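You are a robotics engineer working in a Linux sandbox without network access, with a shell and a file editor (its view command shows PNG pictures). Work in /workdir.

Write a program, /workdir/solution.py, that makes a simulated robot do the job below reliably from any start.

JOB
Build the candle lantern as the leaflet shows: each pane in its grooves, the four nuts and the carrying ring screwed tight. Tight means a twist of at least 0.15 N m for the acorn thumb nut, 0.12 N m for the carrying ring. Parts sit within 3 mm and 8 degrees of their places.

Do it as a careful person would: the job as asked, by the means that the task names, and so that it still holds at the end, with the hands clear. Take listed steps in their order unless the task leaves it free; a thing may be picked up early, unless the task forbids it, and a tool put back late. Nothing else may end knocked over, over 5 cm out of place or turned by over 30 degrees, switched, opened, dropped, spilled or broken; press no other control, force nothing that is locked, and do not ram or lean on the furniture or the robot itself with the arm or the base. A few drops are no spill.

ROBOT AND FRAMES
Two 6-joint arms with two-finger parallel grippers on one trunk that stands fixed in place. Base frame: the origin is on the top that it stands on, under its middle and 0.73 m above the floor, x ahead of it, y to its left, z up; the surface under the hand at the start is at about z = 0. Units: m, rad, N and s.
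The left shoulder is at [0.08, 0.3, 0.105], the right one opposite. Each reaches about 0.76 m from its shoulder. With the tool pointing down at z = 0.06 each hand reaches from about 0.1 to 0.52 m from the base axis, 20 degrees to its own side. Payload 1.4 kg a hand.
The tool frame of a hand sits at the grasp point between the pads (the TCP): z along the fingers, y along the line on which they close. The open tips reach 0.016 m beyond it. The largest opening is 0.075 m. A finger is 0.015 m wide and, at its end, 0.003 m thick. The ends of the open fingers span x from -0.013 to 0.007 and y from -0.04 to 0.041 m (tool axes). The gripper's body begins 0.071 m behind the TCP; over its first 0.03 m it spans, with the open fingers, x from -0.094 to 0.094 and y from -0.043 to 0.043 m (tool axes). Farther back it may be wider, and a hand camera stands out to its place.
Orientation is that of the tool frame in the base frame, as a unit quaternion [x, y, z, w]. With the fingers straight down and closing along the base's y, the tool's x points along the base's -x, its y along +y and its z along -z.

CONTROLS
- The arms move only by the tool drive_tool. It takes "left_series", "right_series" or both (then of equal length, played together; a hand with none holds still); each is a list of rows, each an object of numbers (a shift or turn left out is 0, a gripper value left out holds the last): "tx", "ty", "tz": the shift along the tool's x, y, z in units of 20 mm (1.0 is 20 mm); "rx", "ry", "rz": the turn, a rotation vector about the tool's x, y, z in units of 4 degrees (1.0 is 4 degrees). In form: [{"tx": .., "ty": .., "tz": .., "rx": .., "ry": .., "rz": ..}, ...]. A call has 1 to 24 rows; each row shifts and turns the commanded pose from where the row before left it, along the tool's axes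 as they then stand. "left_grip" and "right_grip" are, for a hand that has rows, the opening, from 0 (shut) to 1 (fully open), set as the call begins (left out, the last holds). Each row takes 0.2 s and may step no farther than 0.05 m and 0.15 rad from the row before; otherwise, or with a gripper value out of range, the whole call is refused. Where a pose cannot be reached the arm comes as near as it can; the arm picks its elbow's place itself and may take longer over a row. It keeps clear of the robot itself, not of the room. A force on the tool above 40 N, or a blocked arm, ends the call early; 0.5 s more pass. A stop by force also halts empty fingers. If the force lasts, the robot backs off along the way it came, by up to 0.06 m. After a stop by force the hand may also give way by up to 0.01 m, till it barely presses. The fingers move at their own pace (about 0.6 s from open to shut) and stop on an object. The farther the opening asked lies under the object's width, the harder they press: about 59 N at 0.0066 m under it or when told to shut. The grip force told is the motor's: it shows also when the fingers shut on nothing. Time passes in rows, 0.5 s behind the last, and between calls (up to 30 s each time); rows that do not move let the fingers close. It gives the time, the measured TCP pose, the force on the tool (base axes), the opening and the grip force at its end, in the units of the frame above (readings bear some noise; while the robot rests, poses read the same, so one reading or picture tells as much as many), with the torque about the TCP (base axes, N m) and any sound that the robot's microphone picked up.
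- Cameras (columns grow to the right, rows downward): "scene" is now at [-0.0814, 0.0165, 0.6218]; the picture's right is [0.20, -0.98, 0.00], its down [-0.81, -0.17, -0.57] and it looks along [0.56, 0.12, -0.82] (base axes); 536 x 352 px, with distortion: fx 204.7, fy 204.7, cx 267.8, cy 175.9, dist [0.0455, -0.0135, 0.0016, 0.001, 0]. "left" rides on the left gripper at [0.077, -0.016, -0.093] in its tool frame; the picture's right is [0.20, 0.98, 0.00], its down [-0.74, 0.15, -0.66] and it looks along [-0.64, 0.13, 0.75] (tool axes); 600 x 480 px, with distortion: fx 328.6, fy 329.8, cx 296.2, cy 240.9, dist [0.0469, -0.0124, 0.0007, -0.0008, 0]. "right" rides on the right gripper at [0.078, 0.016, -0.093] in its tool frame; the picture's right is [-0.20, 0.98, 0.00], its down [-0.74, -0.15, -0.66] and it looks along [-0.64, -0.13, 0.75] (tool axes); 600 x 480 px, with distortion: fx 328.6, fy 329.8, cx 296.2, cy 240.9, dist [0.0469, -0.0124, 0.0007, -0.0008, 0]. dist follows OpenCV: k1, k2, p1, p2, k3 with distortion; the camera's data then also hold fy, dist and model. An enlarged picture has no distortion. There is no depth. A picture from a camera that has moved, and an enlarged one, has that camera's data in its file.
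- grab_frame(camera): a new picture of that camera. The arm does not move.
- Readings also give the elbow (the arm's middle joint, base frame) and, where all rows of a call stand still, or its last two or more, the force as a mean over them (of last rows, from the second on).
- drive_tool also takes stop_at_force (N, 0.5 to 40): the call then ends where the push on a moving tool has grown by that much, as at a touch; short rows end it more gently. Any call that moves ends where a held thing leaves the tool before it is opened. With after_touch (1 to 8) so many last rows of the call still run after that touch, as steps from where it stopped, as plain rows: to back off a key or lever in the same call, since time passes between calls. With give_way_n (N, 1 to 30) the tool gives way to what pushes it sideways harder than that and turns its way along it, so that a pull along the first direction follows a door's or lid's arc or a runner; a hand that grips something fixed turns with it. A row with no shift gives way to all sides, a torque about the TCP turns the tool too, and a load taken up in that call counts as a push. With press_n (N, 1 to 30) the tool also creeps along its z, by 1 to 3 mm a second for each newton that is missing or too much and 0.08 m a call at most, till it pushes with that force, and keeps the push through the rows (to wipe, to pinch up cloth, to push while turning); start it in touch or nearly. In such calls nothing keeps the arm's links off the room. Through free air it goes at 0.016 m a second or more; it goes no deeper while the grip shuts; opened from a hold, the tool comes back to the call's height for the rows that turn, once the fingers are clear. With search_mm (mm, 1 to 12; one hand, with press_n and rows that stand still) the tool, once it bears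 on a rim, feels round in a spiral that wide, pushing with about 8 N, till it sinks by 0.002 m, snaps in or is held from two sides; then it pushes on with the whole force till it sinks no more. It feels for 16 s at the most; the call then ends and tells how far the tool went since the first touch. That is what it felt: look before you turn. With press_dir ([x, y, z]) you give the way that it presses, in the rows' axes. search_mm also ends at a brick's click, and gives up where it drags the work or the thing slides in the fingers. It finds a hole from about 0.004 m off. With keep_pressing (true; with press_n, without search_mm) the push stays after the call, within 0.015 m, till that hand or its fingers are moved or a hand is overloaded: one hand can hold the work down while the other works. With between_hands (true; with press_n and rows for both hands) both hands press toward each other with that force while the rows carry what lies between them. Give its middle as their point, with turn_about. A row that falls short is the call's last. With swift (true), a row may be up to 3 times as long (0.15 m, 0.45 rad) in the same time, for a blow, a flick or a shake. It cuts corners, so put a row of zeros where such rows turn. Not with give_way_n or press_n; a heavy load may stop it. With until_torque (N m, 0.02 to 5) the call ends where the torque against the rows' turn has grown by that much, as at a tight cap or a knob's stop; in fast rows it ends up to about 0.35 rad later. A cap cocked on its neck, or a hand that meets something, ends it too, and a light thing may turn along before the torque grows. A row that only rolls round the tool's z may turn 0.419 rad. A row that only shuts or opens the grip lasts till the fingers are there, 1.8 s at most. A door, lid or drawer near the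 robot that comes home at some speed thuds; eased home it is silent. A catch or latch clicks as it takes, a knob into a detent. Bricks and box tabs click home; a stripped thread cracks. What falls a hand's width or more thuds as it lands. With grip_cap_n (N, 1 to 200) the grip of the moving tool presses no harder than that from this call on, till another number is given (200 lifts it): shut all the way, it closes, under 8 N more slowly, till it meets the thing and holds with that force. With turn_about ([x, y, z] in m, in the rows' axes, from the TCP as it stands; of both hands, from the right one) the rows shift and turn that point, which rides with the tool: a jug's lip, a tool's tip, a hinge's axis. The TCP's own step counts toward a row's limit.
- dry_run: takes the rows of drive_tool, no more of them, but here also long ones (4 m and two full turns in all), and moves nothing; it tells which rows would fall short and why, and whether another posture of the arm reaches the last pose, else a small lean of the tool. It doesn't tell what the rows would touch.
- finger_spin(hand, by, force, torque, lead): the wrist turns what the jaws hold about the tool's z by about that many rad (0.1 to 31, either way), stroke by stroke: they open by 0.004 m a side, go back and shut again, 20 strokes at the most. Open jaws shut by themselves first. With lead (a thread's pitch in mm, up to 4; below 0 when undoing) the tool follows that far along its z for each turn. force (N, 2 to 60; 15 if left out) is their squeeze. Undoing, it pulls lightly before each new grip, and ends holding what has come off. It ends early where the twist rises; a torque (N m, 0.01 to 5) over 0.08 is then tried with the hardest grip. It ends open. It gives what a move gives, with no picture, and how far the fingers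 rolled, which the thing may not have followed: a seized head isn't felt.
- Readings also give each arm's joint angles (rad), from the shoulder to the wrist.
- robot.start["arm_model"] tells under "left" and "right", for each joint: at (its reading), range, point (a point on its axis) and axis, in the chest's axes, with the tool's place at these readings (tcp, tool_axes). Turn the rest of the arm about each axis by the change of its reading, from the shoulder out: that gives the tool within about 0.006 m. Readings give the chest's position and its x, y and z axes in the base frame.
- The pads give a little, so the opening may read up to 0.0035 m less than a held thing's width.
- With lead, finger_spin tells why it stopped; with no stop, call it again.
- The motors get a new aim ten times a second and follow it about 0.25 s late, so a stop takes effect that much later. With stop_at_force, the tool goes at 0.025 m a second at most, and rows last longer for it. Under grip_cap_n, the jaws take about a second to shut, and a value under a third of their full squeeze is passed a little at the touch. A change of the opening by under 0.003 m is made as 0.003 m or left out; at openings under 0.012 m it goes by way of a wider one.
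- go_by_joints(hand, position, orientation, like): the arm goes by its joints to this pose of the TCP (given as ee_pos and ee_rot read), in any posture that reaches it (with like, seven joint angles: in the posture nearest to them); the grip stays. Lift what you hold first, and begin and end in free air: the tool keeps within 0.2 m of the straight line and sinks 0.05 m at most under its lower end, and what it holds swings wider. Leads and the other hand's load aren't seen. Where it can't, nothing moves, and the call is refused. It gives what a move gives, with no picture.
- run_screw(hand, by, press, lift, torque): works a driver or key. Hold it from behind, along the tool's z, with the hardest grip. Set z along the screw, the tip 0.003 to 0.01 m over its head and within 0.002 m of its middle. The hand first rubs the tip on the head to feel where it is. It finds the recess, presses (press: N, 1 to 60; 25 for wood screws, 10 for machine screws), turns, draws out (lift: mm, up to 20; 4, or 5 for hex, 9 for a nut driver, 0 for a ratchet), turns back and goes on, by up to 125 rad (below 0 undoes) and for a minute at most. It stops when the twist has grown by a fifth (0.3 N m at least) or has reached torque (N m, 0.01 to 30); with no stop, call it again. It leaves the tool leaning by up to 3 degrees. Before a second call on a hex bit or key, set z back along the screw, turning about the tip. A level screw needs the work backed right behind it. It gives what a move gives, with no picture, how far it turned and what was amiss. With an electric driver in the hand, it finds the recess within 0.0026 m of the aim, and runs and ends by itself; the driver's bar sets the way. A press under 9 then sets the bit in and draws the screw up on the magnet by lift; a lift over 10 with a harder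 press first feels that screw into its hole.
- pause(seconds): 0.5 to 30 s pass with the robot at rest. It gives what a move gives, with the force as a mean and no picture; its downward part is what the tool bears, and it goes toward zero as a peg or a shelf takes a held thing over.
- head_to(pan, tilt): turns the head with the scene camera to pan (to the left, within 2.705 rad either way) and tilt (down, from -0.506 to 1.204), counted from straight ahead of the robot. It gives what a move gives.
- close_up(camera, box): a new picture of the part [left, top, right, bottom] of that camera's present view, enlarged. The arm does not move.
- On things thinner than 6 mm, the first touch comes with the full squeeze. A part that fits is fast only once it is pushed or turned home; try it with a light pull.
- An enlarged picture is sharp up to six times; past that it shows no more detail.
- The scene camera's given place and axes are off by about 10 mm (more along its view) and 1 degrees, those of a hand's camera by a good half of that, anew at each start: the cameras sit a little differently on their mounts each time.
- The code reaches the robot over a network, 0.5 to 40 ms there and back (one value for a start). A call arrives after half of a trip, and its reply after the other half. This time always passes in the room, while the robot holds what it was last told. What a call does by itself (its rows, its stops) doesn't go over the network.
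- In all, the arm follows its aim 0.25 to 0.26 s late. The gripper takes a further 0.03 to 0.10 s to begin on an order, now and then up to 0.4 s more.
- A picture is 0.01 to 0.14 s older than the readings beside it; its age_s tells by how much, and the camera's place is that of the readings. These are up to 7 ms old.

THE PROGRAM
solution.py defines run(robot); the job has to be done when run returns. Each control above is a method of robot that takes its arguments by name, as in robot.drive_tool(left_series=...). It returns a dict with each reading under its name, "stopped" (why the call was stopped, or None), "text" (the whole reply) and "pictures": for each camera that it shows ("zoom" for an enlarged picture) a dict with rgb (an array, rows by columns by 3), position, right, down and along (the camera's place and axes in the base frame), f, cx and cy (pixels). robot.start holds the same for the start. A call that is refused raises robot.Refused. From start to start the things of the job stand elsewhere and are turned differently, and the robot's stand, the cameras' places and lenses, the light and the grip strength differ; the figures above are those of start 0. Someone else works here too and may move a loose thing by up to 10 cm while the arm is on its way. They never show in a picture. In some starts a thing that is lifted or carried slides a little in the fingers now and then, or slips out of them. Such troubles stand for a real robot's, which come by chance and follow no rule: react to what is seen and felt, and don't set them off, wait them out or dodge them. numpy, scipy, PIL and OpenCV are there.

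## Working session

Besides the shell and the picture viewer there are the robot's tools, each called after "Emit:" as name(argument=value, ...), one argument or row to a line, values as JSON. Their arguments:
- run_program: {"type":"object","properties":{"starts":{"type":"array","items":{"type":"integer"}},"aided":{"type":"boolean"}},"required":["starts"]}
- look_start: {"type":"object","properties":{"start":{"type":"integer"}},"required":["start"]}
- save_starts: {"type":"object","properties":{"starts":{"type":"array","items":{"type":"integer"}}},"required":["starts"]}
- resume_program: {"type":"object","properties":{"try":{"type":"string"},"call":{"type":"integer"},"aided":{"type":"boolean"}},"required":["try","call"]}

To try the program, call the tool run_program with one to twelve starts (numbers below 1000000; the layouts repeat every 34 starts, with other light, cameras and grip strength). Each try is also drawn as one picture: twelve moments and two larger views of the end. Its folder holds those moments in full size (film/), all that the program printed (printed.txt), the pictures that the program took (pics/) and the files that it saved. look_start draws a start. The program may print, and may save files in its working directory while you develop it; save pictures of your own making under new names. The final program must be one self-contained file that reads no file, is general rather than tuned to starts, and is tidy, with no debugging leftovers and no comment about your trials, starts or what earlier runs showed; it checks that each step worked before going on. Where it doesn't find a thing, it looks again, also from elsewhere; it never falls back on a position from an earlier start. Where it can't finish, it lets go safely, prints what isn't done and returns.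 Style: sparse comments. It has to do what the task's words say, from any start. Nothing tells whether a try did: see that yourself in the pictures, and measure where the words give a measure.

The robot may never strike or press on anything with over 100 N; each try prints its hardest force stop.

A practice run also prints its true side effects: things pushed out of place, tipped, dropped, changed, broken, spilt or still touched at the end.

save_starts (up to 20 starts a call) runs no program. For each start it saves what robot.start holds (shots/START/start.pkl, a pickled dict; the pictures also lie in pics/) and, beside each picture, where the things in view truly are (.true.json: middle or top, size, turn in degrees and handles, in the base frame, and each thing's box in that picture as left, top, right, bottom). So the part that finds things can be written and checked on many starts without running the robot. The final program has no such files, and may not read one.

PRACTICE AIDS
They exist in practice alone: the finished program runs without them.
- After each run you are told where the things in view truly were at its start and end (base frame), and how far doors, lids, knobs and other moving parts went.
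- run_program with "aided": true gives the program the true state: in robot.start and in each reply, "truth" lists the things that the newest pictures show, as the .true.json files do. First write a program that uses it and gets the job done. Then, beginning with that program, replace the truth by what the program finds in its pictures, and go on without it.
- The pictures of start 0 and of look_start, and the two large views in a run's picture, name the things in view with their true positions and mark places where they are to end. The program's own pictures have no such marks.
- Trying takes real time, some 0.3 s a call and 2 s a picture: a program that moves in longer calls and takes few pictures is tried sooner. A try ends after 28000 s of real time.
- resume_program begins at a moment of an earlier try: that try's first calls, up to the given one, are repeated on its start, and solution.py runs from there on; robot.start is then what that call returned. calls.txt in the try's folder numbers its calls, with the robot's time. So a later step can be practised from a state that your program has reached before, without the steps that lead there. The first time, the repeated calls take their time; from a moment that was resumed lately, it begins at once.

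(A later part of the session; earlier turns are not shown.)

```bash
cd /workdir && cat src/60_bench.py src/65_scout.py
```

```text
# ------------------------------------------------------------ moving about

PARKED = np.array([2.2, 0.3, 1.2, 0.9, 0, 0])
WAITING = np.array([0.2, -0.1, 1.3, 1.3, 0, 0])
NUDGES = np.array([(0.02, 0, 0.02), (-0.01, 0.017, 0.02), (-0.01, -0.017, 0.02)])
LEVERS = np.array([0.5, 0.5, 0.45, 0.28, 0.2, 0.12])
VARIETY = np.array([1.5, 1.3, 1, 1, 1.2, 0.7])


def above(T, height):
    return shift(z=height) @ T


def cloud_of(frames):
    return np.vstack([apply(f.pose, f.shape.cloud) for f in frames])


def sampled(corners, step=0.012):
    """Joint angles along a path with these corners."""
    length = np.r_[0, np.cumsum(norm(np.diff(corners, axis=0) * LEVERS) + 1e-9)]
    at = np.union1d(np.arange(0, length[-1], step), length)
    return np.column_stack([np.interp(at, length, column) for column in np.transpose(corners)])


def free_share(starts, targets, free):
    """The share of each straight joint path that is free, from its start on."""
    counts = (norm((targets - starts) * LEVERS) / 0.012).astype(int) + 1
    reached = counts.copy()
    for stride in (5, 1):
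        path = np.repeat(np.arange(len(counts)), reached // stride)
        step = np.concatenate([np.arange(stride - 1, count, stride) for count in reached])
        if len(path):
            blocked = ~free(starts[path] + (targets - starts)[path] * ((step + 1) / counts[path])[:, None])
            np.minimum.at(reached, path[blocked], step[blocked])
    return reached / counts


def connect(ends, free, rng):
    """The corners of a free joint path, found by growing a tree of paths from either end."""
    trees = [[[end]] for end in ends]
    for _ in range(40):
        fresh, tree = trees[0][-25:], trees[1]
        goals, tips = (np.array([path[-1] for path in paths]) for paths in (fresh, tree))
        apart = cdist(goals * LEVERS, tips * LEVERS)
        some = np.argsort(apart.min(1))[:10]
        nearest = apart[some].argmin(1)
        for i, j, share in zip(some, nearest, free_share(goals[some], tips[nearest], free)):
            if share == 1:
                corners = np.array(fresh[i] + tree[j][::-1])
                return corners if np.all(corners[0] == ends[0]) else corners[::-1]
        upward = rng.uniform(0.05, 0.8, (30, 1)) * rng.normal((0, -0.4, -0.4, 0, 0, 0), 1, (30, 6))
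        targets = rng.choice(np.r_[tips, ends], 30) + upward
        nearest = cdist(targets * LEVERS, tips * LEVERS).argmin(1)
        for j, target, share in zip(nearest, targets, free_share(tips[nearest], targets, free)):
            if share > 0:
                tree.append(tree[j] + [tips[j] + 0.85 * share * (target - tips[j])])
        trees.reverse()
    return None


def shortened(corners, free):
    """The shortest free path over points of this one."""
    if len(corners) == 2:
        return corners
    points = sampled(corners, norm(np.diff(corners, axis=0) * LEVERS).sum() / 9)
    i, j = np.triu_indices(len(points), 2)
    lengths = np.triu(cdist(points * LEVERS, points * LEVERS) + 0.03, 1)
    lengths[i, j] *= free_share(points[i], points[j], free) == 1
    before, path = dijkstra(lengths, indices=0, return_predecessors=True)[1], [len(points) - 1]
    while path[0]:
        path.insert(0, before[path[0]])
    return points[path]


class Bench:
    """The robot and what it knows of the things around it."""

    def __init__(self, robot):
        self.robot = robot
        self.left, self.right = self.arms = Arm(robot, "left", 1), Arm(robot, "right", -1)
        self.head = Camera(robot, "scene", Frame("scene camera"))
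        self.mast = Frame("mast", shape=MAST)
        self.base, self.things = None, []
        self.lost = {}
        self.watching = False
        self.goal, self.shunned = None, []
        self.rng = np.random.default_rng(1)

    def other(self, arm):
        return self.right if arm is self.left else self.left

    def bodies(self):
        return self.things + [self.mast] + [b for arm in self.arms for b in arm.bodies + [arm.pedestal]]

    def obstacles(self, arm, ignore=(), with_other=True):
        other = self.other(arm)
        frames = [f for f in self.things if f not in ignore and f is not arm.load] + [self.mast]
        return np.r_[cloud_of(frames + (other.bodies if with_other else [])), apply(other.pedestal.pose, FENCE.cloud)]

    def route(self, arm, goal, gap):
        """A joint path that gains room and height as it leaves its ends."""
        points = self.obstacles(arm)
        load = arm.load and (arm.load.shape, inv(arm.hand.pose) @ arm.load.pose)
        ends = np.array([arm.q, goal])
        room, heights = np.minimum(arm.clearance(ends, points, gap, load), FAR), chain(arm.side, ends)[-1][:, 2, 3]

        def free(q):
            away = cdist(q * LEVERS, ends * LEVERS)
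            good = slack(arm.side, q) > min(0.03, slack(arm.side, ends).min() - 0.001)
            good &= chain(arm.side, q)[-1][:, 2, 3] > np.minimum((heights + 0.2 * away).min(1), 0.12) - 0.01
            needed = np.minimum((room - 0.3 * abs(room) + 0.12 * away).min(1), 0.019) - 0.001
            if good.any():
                good[good] = arm.clearance(q[good], points, gap, load) > needed[good]
            return good

        corners = connect(ends, free, self.rng)
        return None if corners is None else sampled(shortened(corners, free))

    def travel(self, arm, goal, gap=None, right_of_way=True):
        """Goes to these joint angles on a path that keeps clear of everything."""
        if norm((goal - arm.q) * LEVERS) < 0.002 and gap is None:
            return
        arm.fix = np.eye(4)
        arm.update(arm.q)
        width = max(arm.gap, gap or 0)
        path, other = self.route(arm, goal, width), self.other(arm)
        if path is None and right_of_way and not self.is_parked(other):
            self.travel(other, self.parking(other), right_of_way=False)
            path = self.route(arm, goal, width)
        if path is None:
            raise Trouble(f"the {arm.name} arm finds no free way")
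        arm.lag = np.zeros(6)
        if arm.play(path[1:], 0.7 if arm.load else 1.0, gap=gap):
            raise Trouble(f"the {arm.name} arm falls short")

    @staticmethod
    def parking(arm):
        return (WAITING if arm.load else PARKED) * [arm.side, 1, 1, 1, 1, 1]

    def is_parked(self, arm):
        return abs(arm.q - self.parking(arm)).max() < 0.1

    def park(self, arm):
        if not self.is_parked(arm):
            self.travel(arm, self.parking(arm))

    def clear_the_view(self):
        """Leaves the start pose upward, before anything is known of the table."""
        for arm in self.arms:
            t = np.linspace(0, 1, 21)[1:]
            place = flat(*arm.hand.pose[:2, 3], arm.q[0], arm.hand.pose[2, 3])
            tilt = turn(Y, -30 * DEG * np.clip(1.15 * t - 0.15, 0, 1))
            rising = arm.joints(above(place, (0.24 - place[2, 3]) * t) @ tilt @ inv(place) @ arm.hand.pose)
            arm.play(np.r_[rising, sampled([rising[-1], self.parking(arm)])])
            self.park(arm)
        self.robot.head_to(pan=0.0, tilt=1.05)
        self.head.frame.T = self.head.take().told

    def panorama(self, focal=600):
        """The table as the scene camera sees it, joined from enlarged pictures."""
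        whole = self.head.take()
        uv = np.clip(whole.project(WORKSPACE), 0, whole.size)
        low, high, tile = uv.min(0), uv.max(0), whole.size * whole.f[0] / focal * 1.1
        counts = np.ceil((high - low - 6) / (tile - 6)).astype(int)
        first = np.floor((low - whole.centre) / whole.f * focal)
        size = np.ceil((high - low) / whole.f * focal).astype(int)
        rgb = np.zeros((size[1], size[0], 3), np.uint8)
        for corner in np.column_stack(grid(*map(np.linspace, low, high - tile, counts))):
            view = self.head.take(np.r_[corner, corner + tile])
            scale = focal / view.f[0]
            matrix = np.c_[scale * np.eye(2), -scale * view.centre - first]
            (u0, v0), (u1, v1) = corner.astype(int), (corner + tile).astype(int)
            gain = np.median(whole.rgb[v0:v1, u0:u1], (0, 1)) / np.median(view.rgb, (0, 1))
            evened = np.clip(view.rgb * gain, 0, 255).astype(np.uint8)
            covered = cv2.warpAffine(np.full(evened.shape[:2], 255, np.uint8), matrix, size) == 255
            rgb[covered] = cv2.warpAffine(evened, matrix, size)[covered]
        axes = dict(zip(("right", "down", "along", "position"), view.told[:3].T))
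        return View(dict(rgb=rgb, f=focal, cx=-first[0], cy=-first[1], **axes), self.head.frame)

    def vantages(self, arm, point, distances, roll, stray=0):
        """Joint angles at which the hand camera sees the point past the fingertips, straying so far from their middle."""
        offset, count = point - SHOULDER[arm.side][:3, 3], 60000 if stray else 8000
        heading = np.arctan2(offset[1], offset[0]) + self.rng.uniform(-1, 1, count) * max(roll, 1.5)
        poses = tool(heading, self.rng.uniform(-0.2, 1.7, count)) @ turn(Z, self.rng.uniform(-roll, roll, count))
        camera = poses @ arm.camera.frame.T
        rays = unit([0, -0.33, 1] + stray * self.rng.uniform(-1, 1, (count, 3)) * [1, 0.3, 0])
        poses[:, :3, 3] = point - (camera[:, :3, :3] @ rays[..., None])[..., 0] * self.rng.uniform(*distances, (count, 1))
        poses[:, :3, 3] -= camera[:, :3, 3]
        q = arm.joints(poses)
        return q[slack(arm.side, q) > 0.08]

    def sight(self, calibration, arm, target, doubt):
        """Fits a picture of the target, taken with the arm's camera or else the scene's, and adds it to the calibration."""
        view = (arm.camera if arm else self.head).look(apply(target.pose, target.shape.corners))
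        free = {arm.hand: doubt * spread(3, 3, 3, 0.8, 0.8, 0.8)} if arm else {self.head.frame: HEAD_ERRORS}
        fit = Fit([view], [[target]], free, self.bodies())
        good = fit.quality(target) > 0.55
        log("sight", arm and arm.name, target.name, fit.quality(target), fit.x, fit=fit, keep=not good)
        if good:
            calibration.add(arm, target, fit.information(view, target))
        fit.undo()
        if calibration.sightings:
            self.misses = calibration.solve()
        return good

    def tour(self, arm, targets, count):
        """Very different postures from which the arm sees each of the targets, the most common one first."""
        points, stops = np.vstack([self.obstacles(arm) + d for d in NUDGES]), []
        for target, wanted in ((targets[-1], count // 3), (targets[0], count), (targets[-1], count)):
            q = self.vantages(arm, apply(target.pose, [0, 0, 0.04]), (0.23, 0.36), 1.5)
            hands = arm.frames(q)[-1]
            eyes = (hands @ arm.camera.frame.T)[:, :3, 3]
            q = q[(eyes[:, 2] > 0.12) & (hands[:, 2, 3] > 0.08) & (hands[:, 0, 3] < 0.5) & (q[:, 1] > -0.6)][:1500]
            q = q[arm.clearance(q, points) > 0.022]
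            while len(q) and len(stops) < wanted:
                apart = norm((q[:, None] - ([stop[0] for stop in stops] or np.median(q, 0))) * VARIETY).min(1)
                if stops and apart.max() < 0.5:
                    break
                stops.append((q[apart.argmax() if stops else apart.argmin()], target))
        return stops

    def stays(self, target):
        """Whether the scene camera still shows the target in its place."""
        view, before = self.head.look(apply(target.pose, target.shape.corners)), target.T
        fit = Fit([view], [[target]], {target: freedom(target, 3, 2)}, self.bodies())
        moved = norm((target.T - before)[:3, 3])
        log("stays", target.name, fit.quality(target), moved * 1000)
        fit.undo()
        return fit.quality(target) > 0.5 and moved < 0.005

    def calibrate(self):
        for arm in self.arms:
            arm.correct(np.zeros(len(ARM_ERRORS)))
        self.survey()
        targets = [self.base] + self.loose("roof")
        calibration = Calibration(self.arms, self.head, targets)
        watched = [target for target in targets if self.sight(calibration, None, target, 1)]
        for arm in self.arms:
            fit = Fit([arm.camera.whole], [arm.fingers], {arm.camera.frame: ARM_ERRORS[18:] * 1.3})
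            if fit.quality(*arm.fingers) > 0.6:
                calibration.add_mount(arm, fit.information(arm.camera.whole, *arm.fingers))
            else:
                fit.undo()
            stops, seen = self.tour(arm, targets, 9), 0
            while stops:
                q, target = stops.pop(np.argmin([norm((q - arm.q) * LEVERS) for q, _ in stops]) if seen else 0)
                self.travel(arm, q)
                seen += self.sight(calibration, arm, target, (4, 2.5, 2, 1.5)[min(seen, 3)])
            self.park(arm)
            if seen < 5 or not all(map(self.stays, watched)):
                raise Trouble(f"the {arm.name} camera does not find the base and the roof in their places")
        self.survey()

    def loose(self, name):
        return [f for f in self.things if f.name == name and (f.parent is None or f.parent.name == "rack")]

    def seated(self, name):
        return [f for f in self.things if f.name == name and f.parent is self.base]

    def survey(self):
        """Finds the base and everything that is neither built in nor held. What is not seen stays as last seen."""
        for arm in self.arms:
            self.park(arm)
        slots = [SLOTS[np.argmin([norm((slot - f.T)[:3, 3]) for slot in SLOTS])] for f in self.loose("pane") if f.parent]
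        racks, leaflets = self.loose("rack"), self.loose("leaflet")
        earlier = [f for f in self.things if f in self.loose(f.name)]
        things = [f for f in self.things if f not in earlier]
        finder = Finder(self.panorama(), [f for f in self.bodies() if f not in earlier and f.parent is not self.base])
        things += (finder.find_leaflet() or leaflets) + [self.find_base(finder)]
        things += finder.find_rack(slots if racks else SLOTS, racks) or finder.adopt(racks, 1)
        for name, count in COUNTS.items():
            missing = count - sum(f.name == name for f in things)
            if missing > 0:
                found = finder.find(name, missing, name in self.lost)
                unseen = [f for f in earlier if f.name == name and f is not self.lost.get(name)]
                unseen.sort(key=lambda f: finder.shows(centre(f)[None])[0])
                things += found + finder.adopt(unseen, missing - len(found))
        self.things = things
        log("survey", {name: len(self.loose(name)) for name in COUNTS})

    def find_base(self, finder):
        if self.base is None:
            found = finder.find("base", 1)
            if not found:
                raise Trouble("the lantern base is nowhere to be seen")
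            self.base = found[0]
            Fit([finder.view], [found], {self.head.frame: HEAD_ERRORS, self.base: freedom(self.base, 3, 2)})
            return self.base
        base, before = self.base, self.base.T
        lantern = [base] + [f for f in self.things if f.parent is base]
        for wide in (False, True):
            places = [before]
            if wide:
                places = list(before @ turn(Z, degrees(-40, 40, 10)))
                places += [T @ quarter for _, T in finder.guesses(base.shape, RESTS["base"], 2) for quarter in FOUR_WAYS]
            rated = []
            for base.T in places:
                quality = finder.confirm(lantern, {base: freedom(base, 3 + 3 * wide, 2 + 2 * wide)})
                rated.append((quality - 0.03 * abs(wrap(yaw_of(base.T) - yaw_of(before))), base.T))
            quality, base.T = max(rated, key=lambda item: item[0])
            log("base", wide, quality, mmdeg(to_twist(inv(before) @ base.T)))
            if quality > (0.5 if wide else 0.65):
                finder.known += lantern
                return base
        base.T = before
        raise Trouble("the lantern is nowhere to be seen")
# ------------------------------------------------------------- close looks

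class Scout(Bench):
    """Looks at parts, and for them, with the hand cameras."""

    def watch(self, observer, point, across, dip=0.2):
        """Brings the free hand's camera to where it best sees a shift of the point across its view."""
        holder = self.other(observer)
        swept = [cloud_of(holder.bodies[:3] + holder.links[2:]) - [0, 0, h] for h in (-0.025, 0.05, 0.1, 0.15)]
        points = np.vstack([self.obstacles(observer)] + swept)
        for distances, roll, stray, count in (((0.15, 0.32), 0.9, 0, 200), ((0.15, 0.42), PI, 0.65, 1200)):
            q = self.vantages(observer, point, distances, roll, stray)
            eyes = (observer.frames(q)[-1] @ observer.camera.frame.T)[:, :3, 3]
            rays = unit(point - eyes)
            rating = (-abs(rays @ across) - abs(rays[:, 2] + dip) - 1.5 * norm(point - eyes)
                      - 0.15 * norm((q - observer.q) * LEVERS))
            best = np.argsort(-rating)[:count]
            best = best[observer.clearance(q[best], points) > 0.02][:40]
            if len(best) >= 5:
                break
        solids = Solids([f for f in self.bodies() if f not in observer.bodies])
        marks = point + [(0, 0, h) for h in (-0.04, -0.025, -0.01, 0.01, 0.03)]
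        for k in best:
            rating[k] += 2 * np.mean(solids.cast(eyes[k], marks)[0] > norm(marks - eyes[k]) - 0.025)
        if len(best):
            self.travel(observer, q[best[rating[best].argmax()]])
        return len(best) > 0

    def peer(self, point, across=np.zeros(3)):
        """Brings the camera of the nearer hand over a point."""
        arm = self.left if point[Y] > 0 else self.right
        if norm(self.other(arm).hand.pose[:3, 3] - point) < 0.25:
            self.park(self.other(arm))
        self.watch(arm, point, across, 0.7)
        return arm

    def examine(self, part):
        """Finds out how a part lies, if it may have toppled."""
        if part.name not in self.lost or part.name not in (*TOPPLED, "pane") or part.parent is not None:
            return
        arm = self.peer(centre(part), part.pose[:3, Z] * (part.name != "pane") * [1, 1, 0])
        view = arm.camera.look(around(cloud_of([part]), 0.035))
        log("examine", part.name, dump=(view, self.bodies(), part))
        for found in Finder(view, [f for f in self.bodies() if f is not part]).find(part.name, 1, True):
            part.T = found.T
        if part.name == "candle" and is_toppled(part):
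            ends = part.T @ either_end(CANDLE_HEIGHT)
            wicks = apply(ends, [(0, 0, CANDLE_HEIGHT + h) for h in (0.003, 0.004, 0.005, 0.006)])
            shades = [view.sample(view.project(around(wick, 0.001))[None])[..., 0].min() for wick in wicks]
            part.T = ends[np.argmin(shades)]
            log("wick", shades)
        log("examined", part.name, centre(part), lean_of(part.T) / DEG)

    def search(self, name):
        """Looks all over the table for a part that the scene camera does not show, first where it may be hidden."""
        spots = table_grid(0.02) + [0, 0, 0.012]
        spots = spots[(abs(spots[:, X] - 0.32) < 0.26) & (abs(spots[:, Y]) < 0.55)]
        spots = spots[np.min([f.shape.distance(apply(inv(f.pose), spots)) for f in self.bodies()], 0) > 0.008]
        last = self.lost.get(name, self.base).pose[:3, 3]
        costs = norm((spots - last)[:, :2]) * np.where(Finder(self.head.take(), self.bodies()).shows(spots), 3, 1)
        for _ in range(10):
            spot = spots[costs.argmin()]
            finder = Finder(self.peer(spot).camera.take(), self.bodies())
            found = finder.find(name, 1, True)
            log("search", name, spot, [centre(f) for f in found], dump=(finder.view, self.bodies(), None))
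            if found:
                self.things += found
                return found
            costs += norm(spots - spot) < np.where(finder.shows(spots), 0.12, 0.04)
        raise Trouble(f"no {name} is to be seen")
```

```bash
cd /workdir && cat src/50_detect.py; cat src/20_shapes.py
```

```text
# ----------------------------------------------------------- finding things

def toppled(name, *angles):
    turns = turn(X, np.array(angles) * DEG)
    return shift(z=-apply(turns, SHAPES[name].corners)[..., Z].min(1)) @ turns


WORKSPACE = np.array(list(itertools.product((-0.1, 0.66), (-0.66, 0.66), (0, 0.1))))
STILL = np.eye(4)[None]
ROUND = turn(Z, degrees(0, 345, 15))
FOUR_WAYS = ROUND[::6]
TWO_WAYS = ROUND[::12]
COUNTS = {"roof": 1, "pane": 4, "post": 4, "socket": 1, "candle": 1, "ring": 1, "nut": 4}
# How each thing stands on the table, in all the turns that change its look, and how small parts lie after a fall.
RESTS = {"base": turn(Z, degrees(0, 85, 5)), "roof": turn(Z, degrees(0, 85, 5)), "rack": turn(Z, degrees(0, 355, 5)),
         "post": turn(Z, degrees(-90, 85, 5)) @ shift(-POST_LENGTH / 2, 0, POST_HALF) @ turn(Y, PI / 2) @ turn(Z, PI),
         "socket": STILL, "candle": STILL, "nut": STILL, "ring": ROUND[:12]}
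TOPPLED = {"socket": toppled("socket", 50.5), "candle": toppled("candle", 90),
           "nut": toppled("nut", 90, 121), "ring": toppled("ring", 100.5)}
# How a pane comes to rest over its slot: straight, cocked, or leaning on a neighbour.
FALLEN = np.r_[STILL, shift(z=0.012) @ turn(Y, degrees(-16, 16, 32)), shift(z=0.021) @ turn(X, degrees(-24, 24, 48))]
IN_SLOT = spread(0.7, 0.4, 0.1, 2.5, 0.2, 0.3)


def table_grid(step):
    return np.column_stack(grid(*(np.arange(WORKSPACE[0, k], WORKSPACE[-1, k], step) for k in (X, Y)), [0.0]))


def quadratic(u, v):
    return np.stack([1 + 0 * u, u, v, u * u, u * v, v * v], -1)


def freedom(part, mm, deg):
    """The twists by which the pose of a resting part may be off."""
    if part.name == "pane":
        return spread(mm, mm, 0.1, 2.5, 0.1, deg) if part.parent else spread(mm, mm, mm, deg, deg, deg)
    return np.kron(np.eye(2), part.pose[:3, :3].T) * spread(mm, mm, 0.1, 0.1, 0.1, deg)


def centre(part):
    return apply(part.pose, part.shape.core)


def is_toppled(part):
    return part.name in TOPPLED and part.parent is None and lean_of(part.T) > 0.5


def empty_slots(rack, panes):
    slots = rack.pose @ np.array(SLOTS)
    return slots[[all(norm(centre(f) - apply(T, f.shape.core)) > 0.02 for f in panes) for T in slots]]


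class Finder:
    """Looks for parts in one view by their colour and outline."""

    def __init__(self, view, known):
        self.view, self.known = view, list(known)
        logs = np.log(cv2.GaussianBlur(view.rgb.astype(np.float32), (0, 0), 0.8) + 10)
        floor = self.in_sight(table_grid(0.01))
        if len(floor) < 20:
            raise Trouble("the table is out of sight")
        uv = view.project(floor)
        seen, terms = view.sample(uv[None], logs)[0], quadratic(*(uv / view.size - 0.5).T)
        off = seen - np.median(seen, 0)
        for tolerance in (0.2, 0.12, 0.1):
            weighted = terms.T / (1 + np.sum(off ** 2, 1) / tolerance ** 2) ** 2
            surface = np.linalg.solve(weighted @ terms + np.diag([0, 1, 1, 3, 3, 3]), weighted @ seen)
            off = seen - terms @ surface
        table = quadratic(*np.meshgrid(*[np.linspace(-0.5, 0.5, 40)] * 2)) @ surface
        r, g, b = np.moveaxis(logs - cv2.resize(table.astype(np.float32), view.size), 2, 0)
        light, red, yellow = (r + g + b) / 3, r - g, g - b
        self.maps = {DARK: ramp(-light, 0, 0.35) * ramp(-yellow, 0.02, 0.11),
                     COPPER: ramp(red, 0.12, 0.26) * ramp(red - yellow, -0.08, 0.04),
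                     BRASS: ramp(yellow, 0.08, 0.24) * ramp(yellow - red, -0.05, 0.07),
                     WAX: ramp(light - 2 * red, 0.1, 0.3) * ramp(-red, -0.02, 0.03)}
        self.maps[AMBER] = self.maps[BRASS]

    @property
    def eye(self):
        return self.view.frame.pose[:3, 3]

    def shows(self, points, image=None):
        """Which points are in plain view, and bright in the image if one is given."""
        local = apply(inv(self.view.frame.pose), points)
        uv = self.view.pixel(local)
        keep = (local[:, 2] > 0.04) & self.view.inside(uv)
        if image is not None:
            keep[keep] = image[tuple(np.rint(uv[keep]).astype(int).T[::-1])] > 0.35
        points, solids = points[keep], Solids(self.known, self.known, None)
        first = [solids.cast(self.eye, part)[0] for part in np.array_split(points, len(points) // 1500 + 1)]
        keep[keep] = np.concatenate(first) > norm(points - self.eye)
        return keep

    def in_sight(self, points, image=None):
        return points[self.shows(points, image)]

    def guesses(self, shape, rests, count):
        """The poses at which the picture best shows the shape's material inside its outline and none outside."""
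        stuff, anchor = shape.stuff[0], shape.core
        image, size = self.maps[stuff], norm(np.ptp(shape.corners, axis=0))
        step = np.clip(size / 40, 0.0015, 0.004)
        seeds = self.in_sight(table_grid(step) + [0, 0, apply(rests[0], anchor)[2]], cv2.blur(image, (5, 5)))
        cells = np.unique(np.floor(seeds / 0.06), axis=0, return_inverse=True)[1].ravel()
        found = []
        for cell in np.unique(cells):
            points = seeds[cells == cell]
            if len(points) < 6:
                continue
            middle, uv = points.mean(0), np.rint(self.view.project(points)).astype(np.int32)
            for rest in rests:
                body = Frame("guess", shift(*middle - apply(rest, anchor)) @ rest, shape=shape)
                bands = self.bands(body, max(step, 0.0018)) - self.view.project(middle)
                index = np.clip(uv[:, None, None] + np.rint(bands).astype(np.int32), 0, self.view.size - 1)
                score = image[index[..., 1], index[..., 0]].mean(2) @ [1, -1]
                found.append((score.max(), shift(*points[score.argmax()] - middle) @ body.T))
        best = []
        for score, T in sorted(found, key=lambda item: -item[0]):
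            if score > 0.3 and len(best) < count and all(norm(apply(T, anchor) - apply(B, anchor)) > 0.018 for _, B in best):
                best.append((score, T))
        return best

    def bands(self, body, width):
        rows, _, faint = visible_outline(body, self.eye, Solids([body], clear=None))
        rows = rows[(rows[:, 9] == body.shape.stuff[0]) & ~faint]
        if body.shape.stuff[0] == WAX:  # in the shade it looks like the table
            height = apply(body.T, rows[:, :3])[:, 2]
            rows = rows[height > 0.45 * height.max()]
        rows = rows[np.linspace(0, len(rows) - 1, 50).astype(int)]
        points, R = apply(body.T, rows[:, :3]), body.T[:3, :3]
        across = unit(np.cross(rows[:, 3:6] @ R.T, points - self.eye))
        across *= width * np.sign(np.sum(across * (rows[:, 6:9] @ R.T), 1))[:, None]
        return self.view.project(np.array([points - across, points + across]))

    def confirm(self, parts, free):
        fit = Fit([self.view], [parts], free, self.known, [1])
        return fit.quality(*parts)

    def is_new(self, part):
        """Whether the part lies apart from all known things."""
        return all(norm(centre(f) - centre(part)) > 0.018 and f.shape.distance(apply(inv(f.pose), centre(part))) > 0.003
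                   for f in self.known)

    def adopt(self, parts, count):
        """Makes the first parts known that are new, so many at most."""
        first = len(self.known)
        for part in parts:
            if len(self.known) < first + count and self.is_new(part):
                self.known.append(part)
        return self.known[first:]

    def on_table(self, name, count, fallen):
        """Rated sightings of a kind of part on the table."""
        shape = SHAPES[name]
        for k, rests in enumerate([RESTS[name]] + [ROUND @ T for T in TOPPLED.get(name, ()) if fallen]):
            for (score, T), flip in itertools.product(self.guesses(shape, rests, count + 3), TWO_WAYS if k else STILL):
                middle = shift(*apply(T, shape.core))
                part = Frame(name, middle @ flip @ inv(middle) @ T, shape=shape)
                quality = self.confirm([part], {part: freedom(part, 3, 10 if k else 4)})
                log("guess", name, k, score, quality, centre(part)[:2], yaw_of(part.T) / DEG)
                if quality > 0.5 and score + quality > 1.15:
                    yield 0.5 * score + quality - 0.03 * bool(k), part

    def in_rack(self):
        """Rated sightings of panes that have fallen back into the rack, one for each slot at most."""
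        for rack in [f for f in self.known if f.name == "rack"]:
            for slot in empty_slots(rack, [f for f in self.known if f.name == "pane"]):
                panes = [Frame("pane", slot @ T, shape=SHAPES["pane"]) for T in FALLEN]
                qualities = [self.confirm([pane], {pane: spread(5, 2, 2, 3, 2.5, 1.5)}) for pane in panes]
                log("guess", "pane", np.array(qualities), mmdeg(to_twist(inv(slot) @ panes[np.argmax(qualities)].T)))
                if max(qualities) > 0.5:
                    yield max(qualities), panes[np.argmax(qualities)]

    def find(self, name, count, fallen=False):
        """Up to count parts of this kind, besides the known things."""
        rated = self.in_rack() if name == "pane" else self.on_table(name, count, fallen)
        return self.adopt([part for _, part in sorted(rated, key=lambda item: -item[0])], count)

    def find_rack(self, slots, earlier):
        """The rack, by the panes that stand in these slots, and those panes."""
        loaded = Shape()
        for T in slots:
            loaded.solid(apply(T, SHAPES["pane"].corners), AMBER, cloud=False)
        loaded.solid(SHAPES["rack"].corners, WOOD, False, False)
        best, found = 0, []
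        for score, T in [(0.45, f.T) for f in earlier] + (self.guesses(loaded, RESTS["rack"], 3) if slots else []):
            rack = Frame("rack", T, shape=SHAPES["rack"])
            panes = [Frame("pane", slot, rack, SHAPES["pane"]) for slot in slots]
            quality = self.confirm([rack] + panes, {rack: freedom(rack, 4, 3), **{pane: IN_SLOT for pane in panes}})
            log("guess", "rack", score, quality, rack.T[:2, 3])
            if score + quality > 1 and quality > best:
                best, found = quality, [rack] + panes
        self.known += found
        return found

    def find_leaflet(self):
        """A wall that rises from the near edge of the big white sheet."""
        white = cv2.morphologyEx(np.uint8(self.maps[WAX] > 0.5), cv2.MORPH_CLOSE, np.ones((7, 7)))
        points = table_grid(0.004)
        points = self.in_sight(points[points[:, 0] > 0.4], cv2.morphologyEx(white, cv2.MORPH_OPEN, np.ones((9, 9))))
        edge = np.array([points[points[:, 1] == y][0] for y in np.unique(points[:, 1])])
        if len(edge) < 25:
            return []
        a, b = edge[:-20], edge[20:]
        normals = unit(np.cross(b - a, [0, 0, 1]))
        on_line = abs(np.einsum("kij,kj->ki", edge - a[:, None], normals)) < 0.005
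        k = on_line.sum(1).argmax()
        ends = edge[on_line[k]][[0, -1]]
        half = norm(ends[1] - ends[0]) / 2 + 0.015
        corners = [(x + 0.15 * z, y, z) for x in (0, 0.1) for y in (-half, half) for z in (0, 0.3)]
        pose = flat(*ends.mean(0)[:2], np.arctan2(normals[k, 1], normals[k, 0]))
        self.known.append(Frame("leaflet", pose, shape=Shape().solid(corners, PAPER, outline=False)))
        return self.known[-1:]
# ------------------------------------------------------------------ shapes

NOTHING, DARK, BRASS, COPPER, STEEL, SILVER, WAX, AMBER, WOOD, PAPER = range(10)
MAX_PLANES = 14
FAR = 0.025

ROD_AT, ROD_TOP, FLOOR, RIM = 0.052, 0.157, 0.018, 0.022
POST_HALF, POST_LENGTH = 0.01, 0.125
PANE_HALF, PANE_HEIGHT = 0.0465, 0.123
ROOF_PLATE, ROOF_CAP, STUD_TOP = 0.003, 0.061, 0.073
CUP_FLOOR, CUP_TOP, PEG_TOP, CANDLE_HEIGHT = 0.02, 0.036, 0.028, 0.064
HOOP_AT, HOOP_RADIUS, HOOP_HALF = 0.036, 0.021, 0.0045
EAVES = FLOOR + POST_LENGTH
SEAT_HEIGHT = {"nut": EAVES + ROOF_PLATE, "ring": EAVES + ROOF_CAP}
SLOTS = [shift(0, y, 0.006) for y in (-0.063, -0.021, 0.021, 0.063)]
CORNERS = turn(Z, degrees(0, 270, 90)) @ shift(-ROD_AT, -ROD_AT)
SIDES = turn(Z, degrees(0, 270, 90)) @ shift(0, -ROD_AT)


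class Shape:
    """Convex solids, the edges that can form their outline, and surface points."""

    def __init__(self, spacing=0.004, creased=False):
        self.spacing, self.creased = spacing, creased
        self.edges = np.zeros((0, 13))
        self.cones = []
        self.planes = np.zeros((0, MAX_PLANES, 4))
        self.stuff = np.zeros(0, int)
        self.hulls = []
        self.cloud = np.zeros((0, 3))

    def solid(self, corners, stuff, outline=True, cloud=True):
        corners = np.asarray(corners, float)
        hull = ConvexHull(corners)
        planes = hull.equations[np.unique(hull.equations.round(5) + 0.0, axis=0, return_index=True)[1]]
        self.planes = np.r_[self.planes, [planes[np.arange(MAX_PLANES) % len(planes)]]]
        self.stuff = np.r_[self.stuff, stuff]
        self.hulls.append(corners)
        for i, j in zip(*np.nonzero(hull.neighbors > np.arange(len(hull.simplices))[:, None])):
            n1, n2 = hull.equations[i, :3], hull.equations[hull.neighbors[i, j], :3]
            if outline and n1 @ n2 < 0.999:
                self.line(*corners[np.delete(hull.simplices[i], j)], n1, n2, stuff)
        for a, b, c in corners[hull.simplices] if cloud else ():
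            a, b, c = min(((a, b, c), (b, c, a), (c, a, b)), key=lambda p: -norm(p[1] - p[2]))
            s, t = grid(*(np.linspace(0, 1, int(norm(p - a) / 0.011) + 2) for p in (b, c)))
            self.cloud = np.r_[self.cloud, (a + np.outer(s, b - a) + np.outer(t, c - a))[s + t < 1.001]]
        self.cloud = np.unique(self.cloud.round(4), axis=0)
        return self

    def box(self, xs, ys, zs, stuff, **options):
        return self.solid(list(itertools.product(xs, ys, zs)), stuff, **options)

    def line(self, a, b, n1, n2, stuff):
        count = max(2, int(norm(b - a) / self.spacing))
        t = (np.arange(count) + 0.5) / count
        rest = np.tile(np.r_[unit(b - a), n1, n2, stuff], (count, 1))
        self.edges = np.r_[self.edges, np.c_[a + np.outer(t, b - a), rest]]

    def lathe(self, profile, stuff, T=np.eye(4), outline=True, hollow=False):
        """A turned body; the profile is (radius, height) in mm, with the material on its left."""
        p = np.array(profile, float) * MM
        step = np.diff(p, axis=0)
        normal = unit(np.c_[step[:, 1], -step[:, 0]])

        def circle(r, z, count):
            a = 2 * PI * np.arange(count) / count
            return np.c_[r * np.cos(a), r * np.sin(a), np.full(count, z)]

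        for (r0, z0), (r1, z1), n in zip(p, p[1:], normal):
            if z1 > z0 and not hollow:
                self.solid(apply(T, np.r_[circle(r0, z0, 12), circle(r1, z1, 12)]), stuff, False, False)
            if z1 > z0 and outline:
                self.cones.append((T, r0, z0, r1, z1, n, stuff))
            for t in np.linspace(0, 1, int(np.hypot(r1 - r0, z1 - z0) / 0.008) + 2)[1:]:
                r = r0 + t * (r1 - r0)
                self.cloud = np.r_[self.cloud, apply(T, circle(r, z0 + t * (z1 - z0), int(r * 700) + 3))]
        for (r, z), n1, n2 in zip(p[1:], normal, normal[1:]):
            if outline and n1[0] * n2[1] - n1[1] * n2[0] > 0:
                count = max(12, int(2 * PI * r / self.spacing))
                parts = [np.cross([0, 0, 1], circle(1, 0, count)), circle(*n1, count), circle(*n2, count)]
                rows = [apply(T, circle(r, z, count))] + [v @ T[:3, :3].T for v in parts] + [np.full(count, stuff)]
                self.edges = np.r_[self.edges, np.column_stack(rows)]
        return self

    def outline(self, eye):
        """Rows of point, tangent, outward direction and material (none for a crease), as seen from the eye."""
        e = self.edges
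        facing = np.array([np.sum(unit(eye - e[:, :3]) * e[:, k:k + 3], 1) for k in (6, 9)])
        crease = self.creased & (facing > 0.1).all(0)
        rows = [np.c_[e[:, :6], e[:, 6:9] + e[:, 9:12], e[:, 12] * ~crease][crease | (facing.prod(0) < 0)]]
        for T, r0, z0, r1, z1, n, stuff in self.cones:
            x, y, z = T[:3, :3].T @ (eye - T[:3, 3])
            cosine = (n[0] * r0 + n[1] * (z0 - z)) / (n[0] * np.hypot(x, y) + 1e-9)
            count = int(np.hypot(r1 - r0, z1 - z0) / self.spacing + 0.6)
            if abs(cosine) < 1 and count:
                t = np.tile((np.arange(count) + 0.5) / count, 2)
                a = np.arctan2(y, x) + np.repeat([-1, 1], count) * np.arccos(cosine)
                r, c, s, one = r0 + t * (r1 - r0), np.cos(a), np.sin(a), np.ones(2 * count)
                along = unit(np.c_[(r1 - r0) * c, (r1 - r0) * s, (z1 - z0) * one])
                out = np.c_[n[0] * c, n[0] * s, n[1] * one]
                point = apply(T, np.c_[r * c, r * s, z0 + t * (z1 - z0)])
                rows.append(np.c_[point, along @ T[:3, :3].T, out @ T[:3, :3].T, stuff * one])
        return np.vstack(rows)

    def corners(self):
        points = np.vstack(self.hulls)
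        return points[ConvexHull(points).vertices]

    def core(self):
        """The middle of the largest solid of the main material."""
        main = [hull for hull, stuff in zip(self.hulls, self.stuff) if stuff == self.stuff[0]]
        return max(main, key=lambda hull: ConvexHull(hull).volume).mean(0)

    def field(self):
        low, high = self.corners.min(0) - FAR - 0.003, self.corners.max(0) + FAR + 0.003
        cell = (np.prod(high - low) / 4e5) ** (1 / 3)
        x, y, z = np.meshgrid(*(np.arange(a, b + cell, cell, np.float32) for a, b in zip(low, high)),
                              indexing="ij", sparse=True)
        values = FAR
        for planes in self.planes.astype(np.float32):
            heights = (a * x + b * y + (c * z + d) for a, b, c, d in np.unique(planes, axis=0))
            values = np.minimum(values, functools.reduce(np.maximum, heights))
        return low, cell, values.astype(np.float16)

    def distance(self, points):
        low, cell, values = self.field
        index = np.clip(np.rint((points - low) / cell).astype(np.int32), 0, np.array(values.shape, np.int32) - 1)
        return values[index[..., 0], index[..., 1], index[..., 2]].astype(float)

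    def nearest(self, poses, points):
        """For each pose of the shape, its distance from the points, up to FAR."""
        centre = (self.corners.min(0) + self.corners.max(0)) / 2
        radius = norm(self.corners - centre).max() + FAR
        out = np.full(len(poses), FAR)
        for first in range(0, len(poses), 150):
            T = poses[first:first + 150]
            centres = T[:, :3, :3] @ centre + T[:, :3, 3]
            near = points[np.all((points > centres.min(0) - radius) & (points < centres.max(0) + radius), 1)]
            i, j = np.nonzero(cdist(centres, near, "sqeuclidean") < radius ** 2)
            if len(i):
                local = np.einsum("kji,kj->ki", T[i, :3, :3], near[j] - T[i, :3, 3])
                starts = np.flatnonzero(np.diff(i, prepend=-1))
                out[first + i[starts]] = np.minimum.reduceat(self.distance(local), starts)
        return out


def base_shape():
    s = Shape(0.005).box((-0.0658, 0.0658), (-0.0658, 0.0658), (0.01, RIM), DARK)
    s.lathe([(4, 18), (4, 26), (2.8, 28), (0, 28)], DARK, outline=False)
    for T in CORNERS:
        s.spacing = 0.008
        s.lathe([(2.75, 18), (2.75, 144)], STEEL, T)
        s.spacing = 0.002
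        s.lathe([(2.95, 144), (2.95, 155.8), (1.75, 157), (0, 157)], SILVER, T)
    return s


def post_shape(grooved):
    s = Shape(0.003, creased=True).box((-POST_HALF, POST_HALF), (-POST_HALF, POST_HALF), (0, POST_LENGTH), DARK)
    if grooved:
        s.edges = s.edges[(s.edges[:, :2].max(1) < 0.0099) | (abs(s.edges[:, :2]).min(1) > 0.003)]
        notch = np.array([(10, -2.5, 0), (5, -2.5, 0), (5, 2.5, 0), (10, 2.5, 0)]) * MM
        bore = apply(turn(Z, degrees(0, 360, 60)), [(0.0036, 0, 0)])[:, 0]
        for z, up in ((0, (0, 0, -1)), (POST_LENGTH, (0, 0, 1))):
            for corners in (notch, notch[:, [Y, X, Z]], bore):
                for a, b in zip(corners + [0, 0, z], corners[1:] + [0, 0, z]):
                    s.line(a, b, up, up, DARK)
        s.spacing = 0.006
        for a in np.r_[notch[::3], notch[::3, [Y, X, Z]]]:
            s.line(a, a + [0, 0, POST_LENGTH], *[np.rint(a / POST_HALF)] * 2, DARK)
    return s


def roof_shape():
    s = Shape().box((-0.066, 0.066), (-0.066, 0.066), (0, ROOF_PLATE), COPPER)
    s.lathe([(49, 3), (17.2, 36), (17.2, 58), (20, 58), (20, 61), (0, 61)], COPPER)
    s.spacing = 0.002
    return s.lathe([(2.8, 61), (2.8, 72), (1.8, 73), (0, 73)], SILVER)


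def ring_shape():
    s = Shape(0.002).lathe([(0, 0), (13, 0), (13, 12), (7, 18), (0, 18)], DARK)
    hoop = shift(z=HOOP_AT) @ turn(X, PI / 2)
    s.lathe([(18, -4.5), (21, -4.5), (21, 4.5), (15.5, 4.5), (15.5, -4.5), (18, -4.5)], DARK, hoop, hollow=True)
    for k in range(8):
        corners = [(r * np.cos(a), r * np.sin(a), z) for r in (0.016, 0.021) for a in (k * PI / 4, (k + 1) * PI / 4)
                   for z in (-HOOP_HALF, HOOP_HALF)]
        s.solid(apply(hoop, corners), DARK, False, False)
    return s


def finger_shape(side):
    """The pad lies at y = 0. Each level gives z, the x of the two edges and the thickness."""
    levels = np.array([(16, 4.8, -5.8, 2.3), (14, 5.7, -7.8, 2.6), (6, 5.9, -15.3, 3.9), (-12, 6.1, -28.6, 6.8),
                       (-24, 6.3, -36.6, 11.4), (-55, 6.3, -90, 28), (-71, 6.3, -95, 28)]) * MM
    s = Shape(0.0015)
    for pair in zip(levels, levels[1:]):
        s.solid([(x, side * (y + 0.00033), z) for z, *xs, thick in pair for x in xs for y in (0, thick)], DARK)
    z, lengthwise = s.edges[:, 2], abs(s.edges[:, 5]) > 0.3
    s.edges = s.edges[(lengthwise | (z > 0.0159)) & (z > -0.023)]
    return s


def plain(*boxes):
    s = Shape()
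    for box in boxes:
        s.box(*(np.array(box).reshape(3, 2) * MM), DARK, outline=False)
    return s


def strut(s, a, b, half):
    corners = [np.add(end, d) for end in (a, b) for d in itertools.product((-half, half), repeat=3)]
    return s.solid(corners, DARK, outline=False)


def hand_shape(side):
    s = plain((-94, 7, -43, 43, -90, -71), (-94, -70, -20, 20, -110, -90))
    s.lathe([(30, -196), (30, -90)], DARK, shift(-0.044), outline=False)
    camera = 0.083, -0.017 * side, -0.104
    return strut(strut(s, camera, camera, 0.016), (-0.02, 0, -0.118), (0.07, -0.015 * side, -0.108), 0.005)


FINGERS = {side: finger_shape(side) for side in (1, -1)}
HANDS = {side: hand_shape(side) for side in (1, -1)}
ARM_LINKS = {1: plain((-32, 32, -38, 38, -32, 298)),
             2: plain((-90, -30, -36, 36, -20, 277), (-60, 34, -48, 48, -34, 34)),
             3: plain((-35, 35, -40, 40, -35, 40), (-90, 40, -35, 35, 40, 108))}
PEDESTAL = plain((-45, 50, -48, 48, -105, 35), (-38, 38, -112, 112, -105, -100))
# The mast and the pedestal with the margins that the controller keeps from them.
MAST = strut(Shape(), (-0.012, 0, 0.01), (-0.13, 0, 0.62), 0.048)
FENCE = plain((-53, 58, -58, 58, -105, 42), (-58, 58, -132, 132, -105, -78))
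SHAPES = {
    "base": base_shape(),
    "socket": Shape(0.002).lathe([(0, 0), (13, 0), (13, 17), (27, 17), (27, 20), (21, 20), (21, 36), (0, 36)], BRASS),
    "candle": Shape(0.003).lathe([(0, 0), (15.6, 0), (17.4, 2), (17.4, 62), (15.6, 64), (0, 64)], WAX)
    .lathe([(1, 64), (1, 72)], DARK, outline=False),
    "post": post_shape(False),
    "grooved post": post_shape(True),
    "pane": Shape().box((-PANE_HALF, PANE_HALF), (-0.0015, 0.0015), (0, PANE_HEIGHT), AMBER),
    "rack": Shape(0.006).box((-0.06, 0.06), (-0.085, 0.085), (0, 0.03), WOOD),
    "roof": roof_shape(),
    "nut": Shape(0.0012).lathe([(0, 0), (9.1, 0), (9.1, 5), (11.03, 7.6), (11.03, 19.3), (6.3, 26), (2.5, 28.6),
                                (0, 28.8)], BRASS),
    "ring": ring_shape(),
}
```

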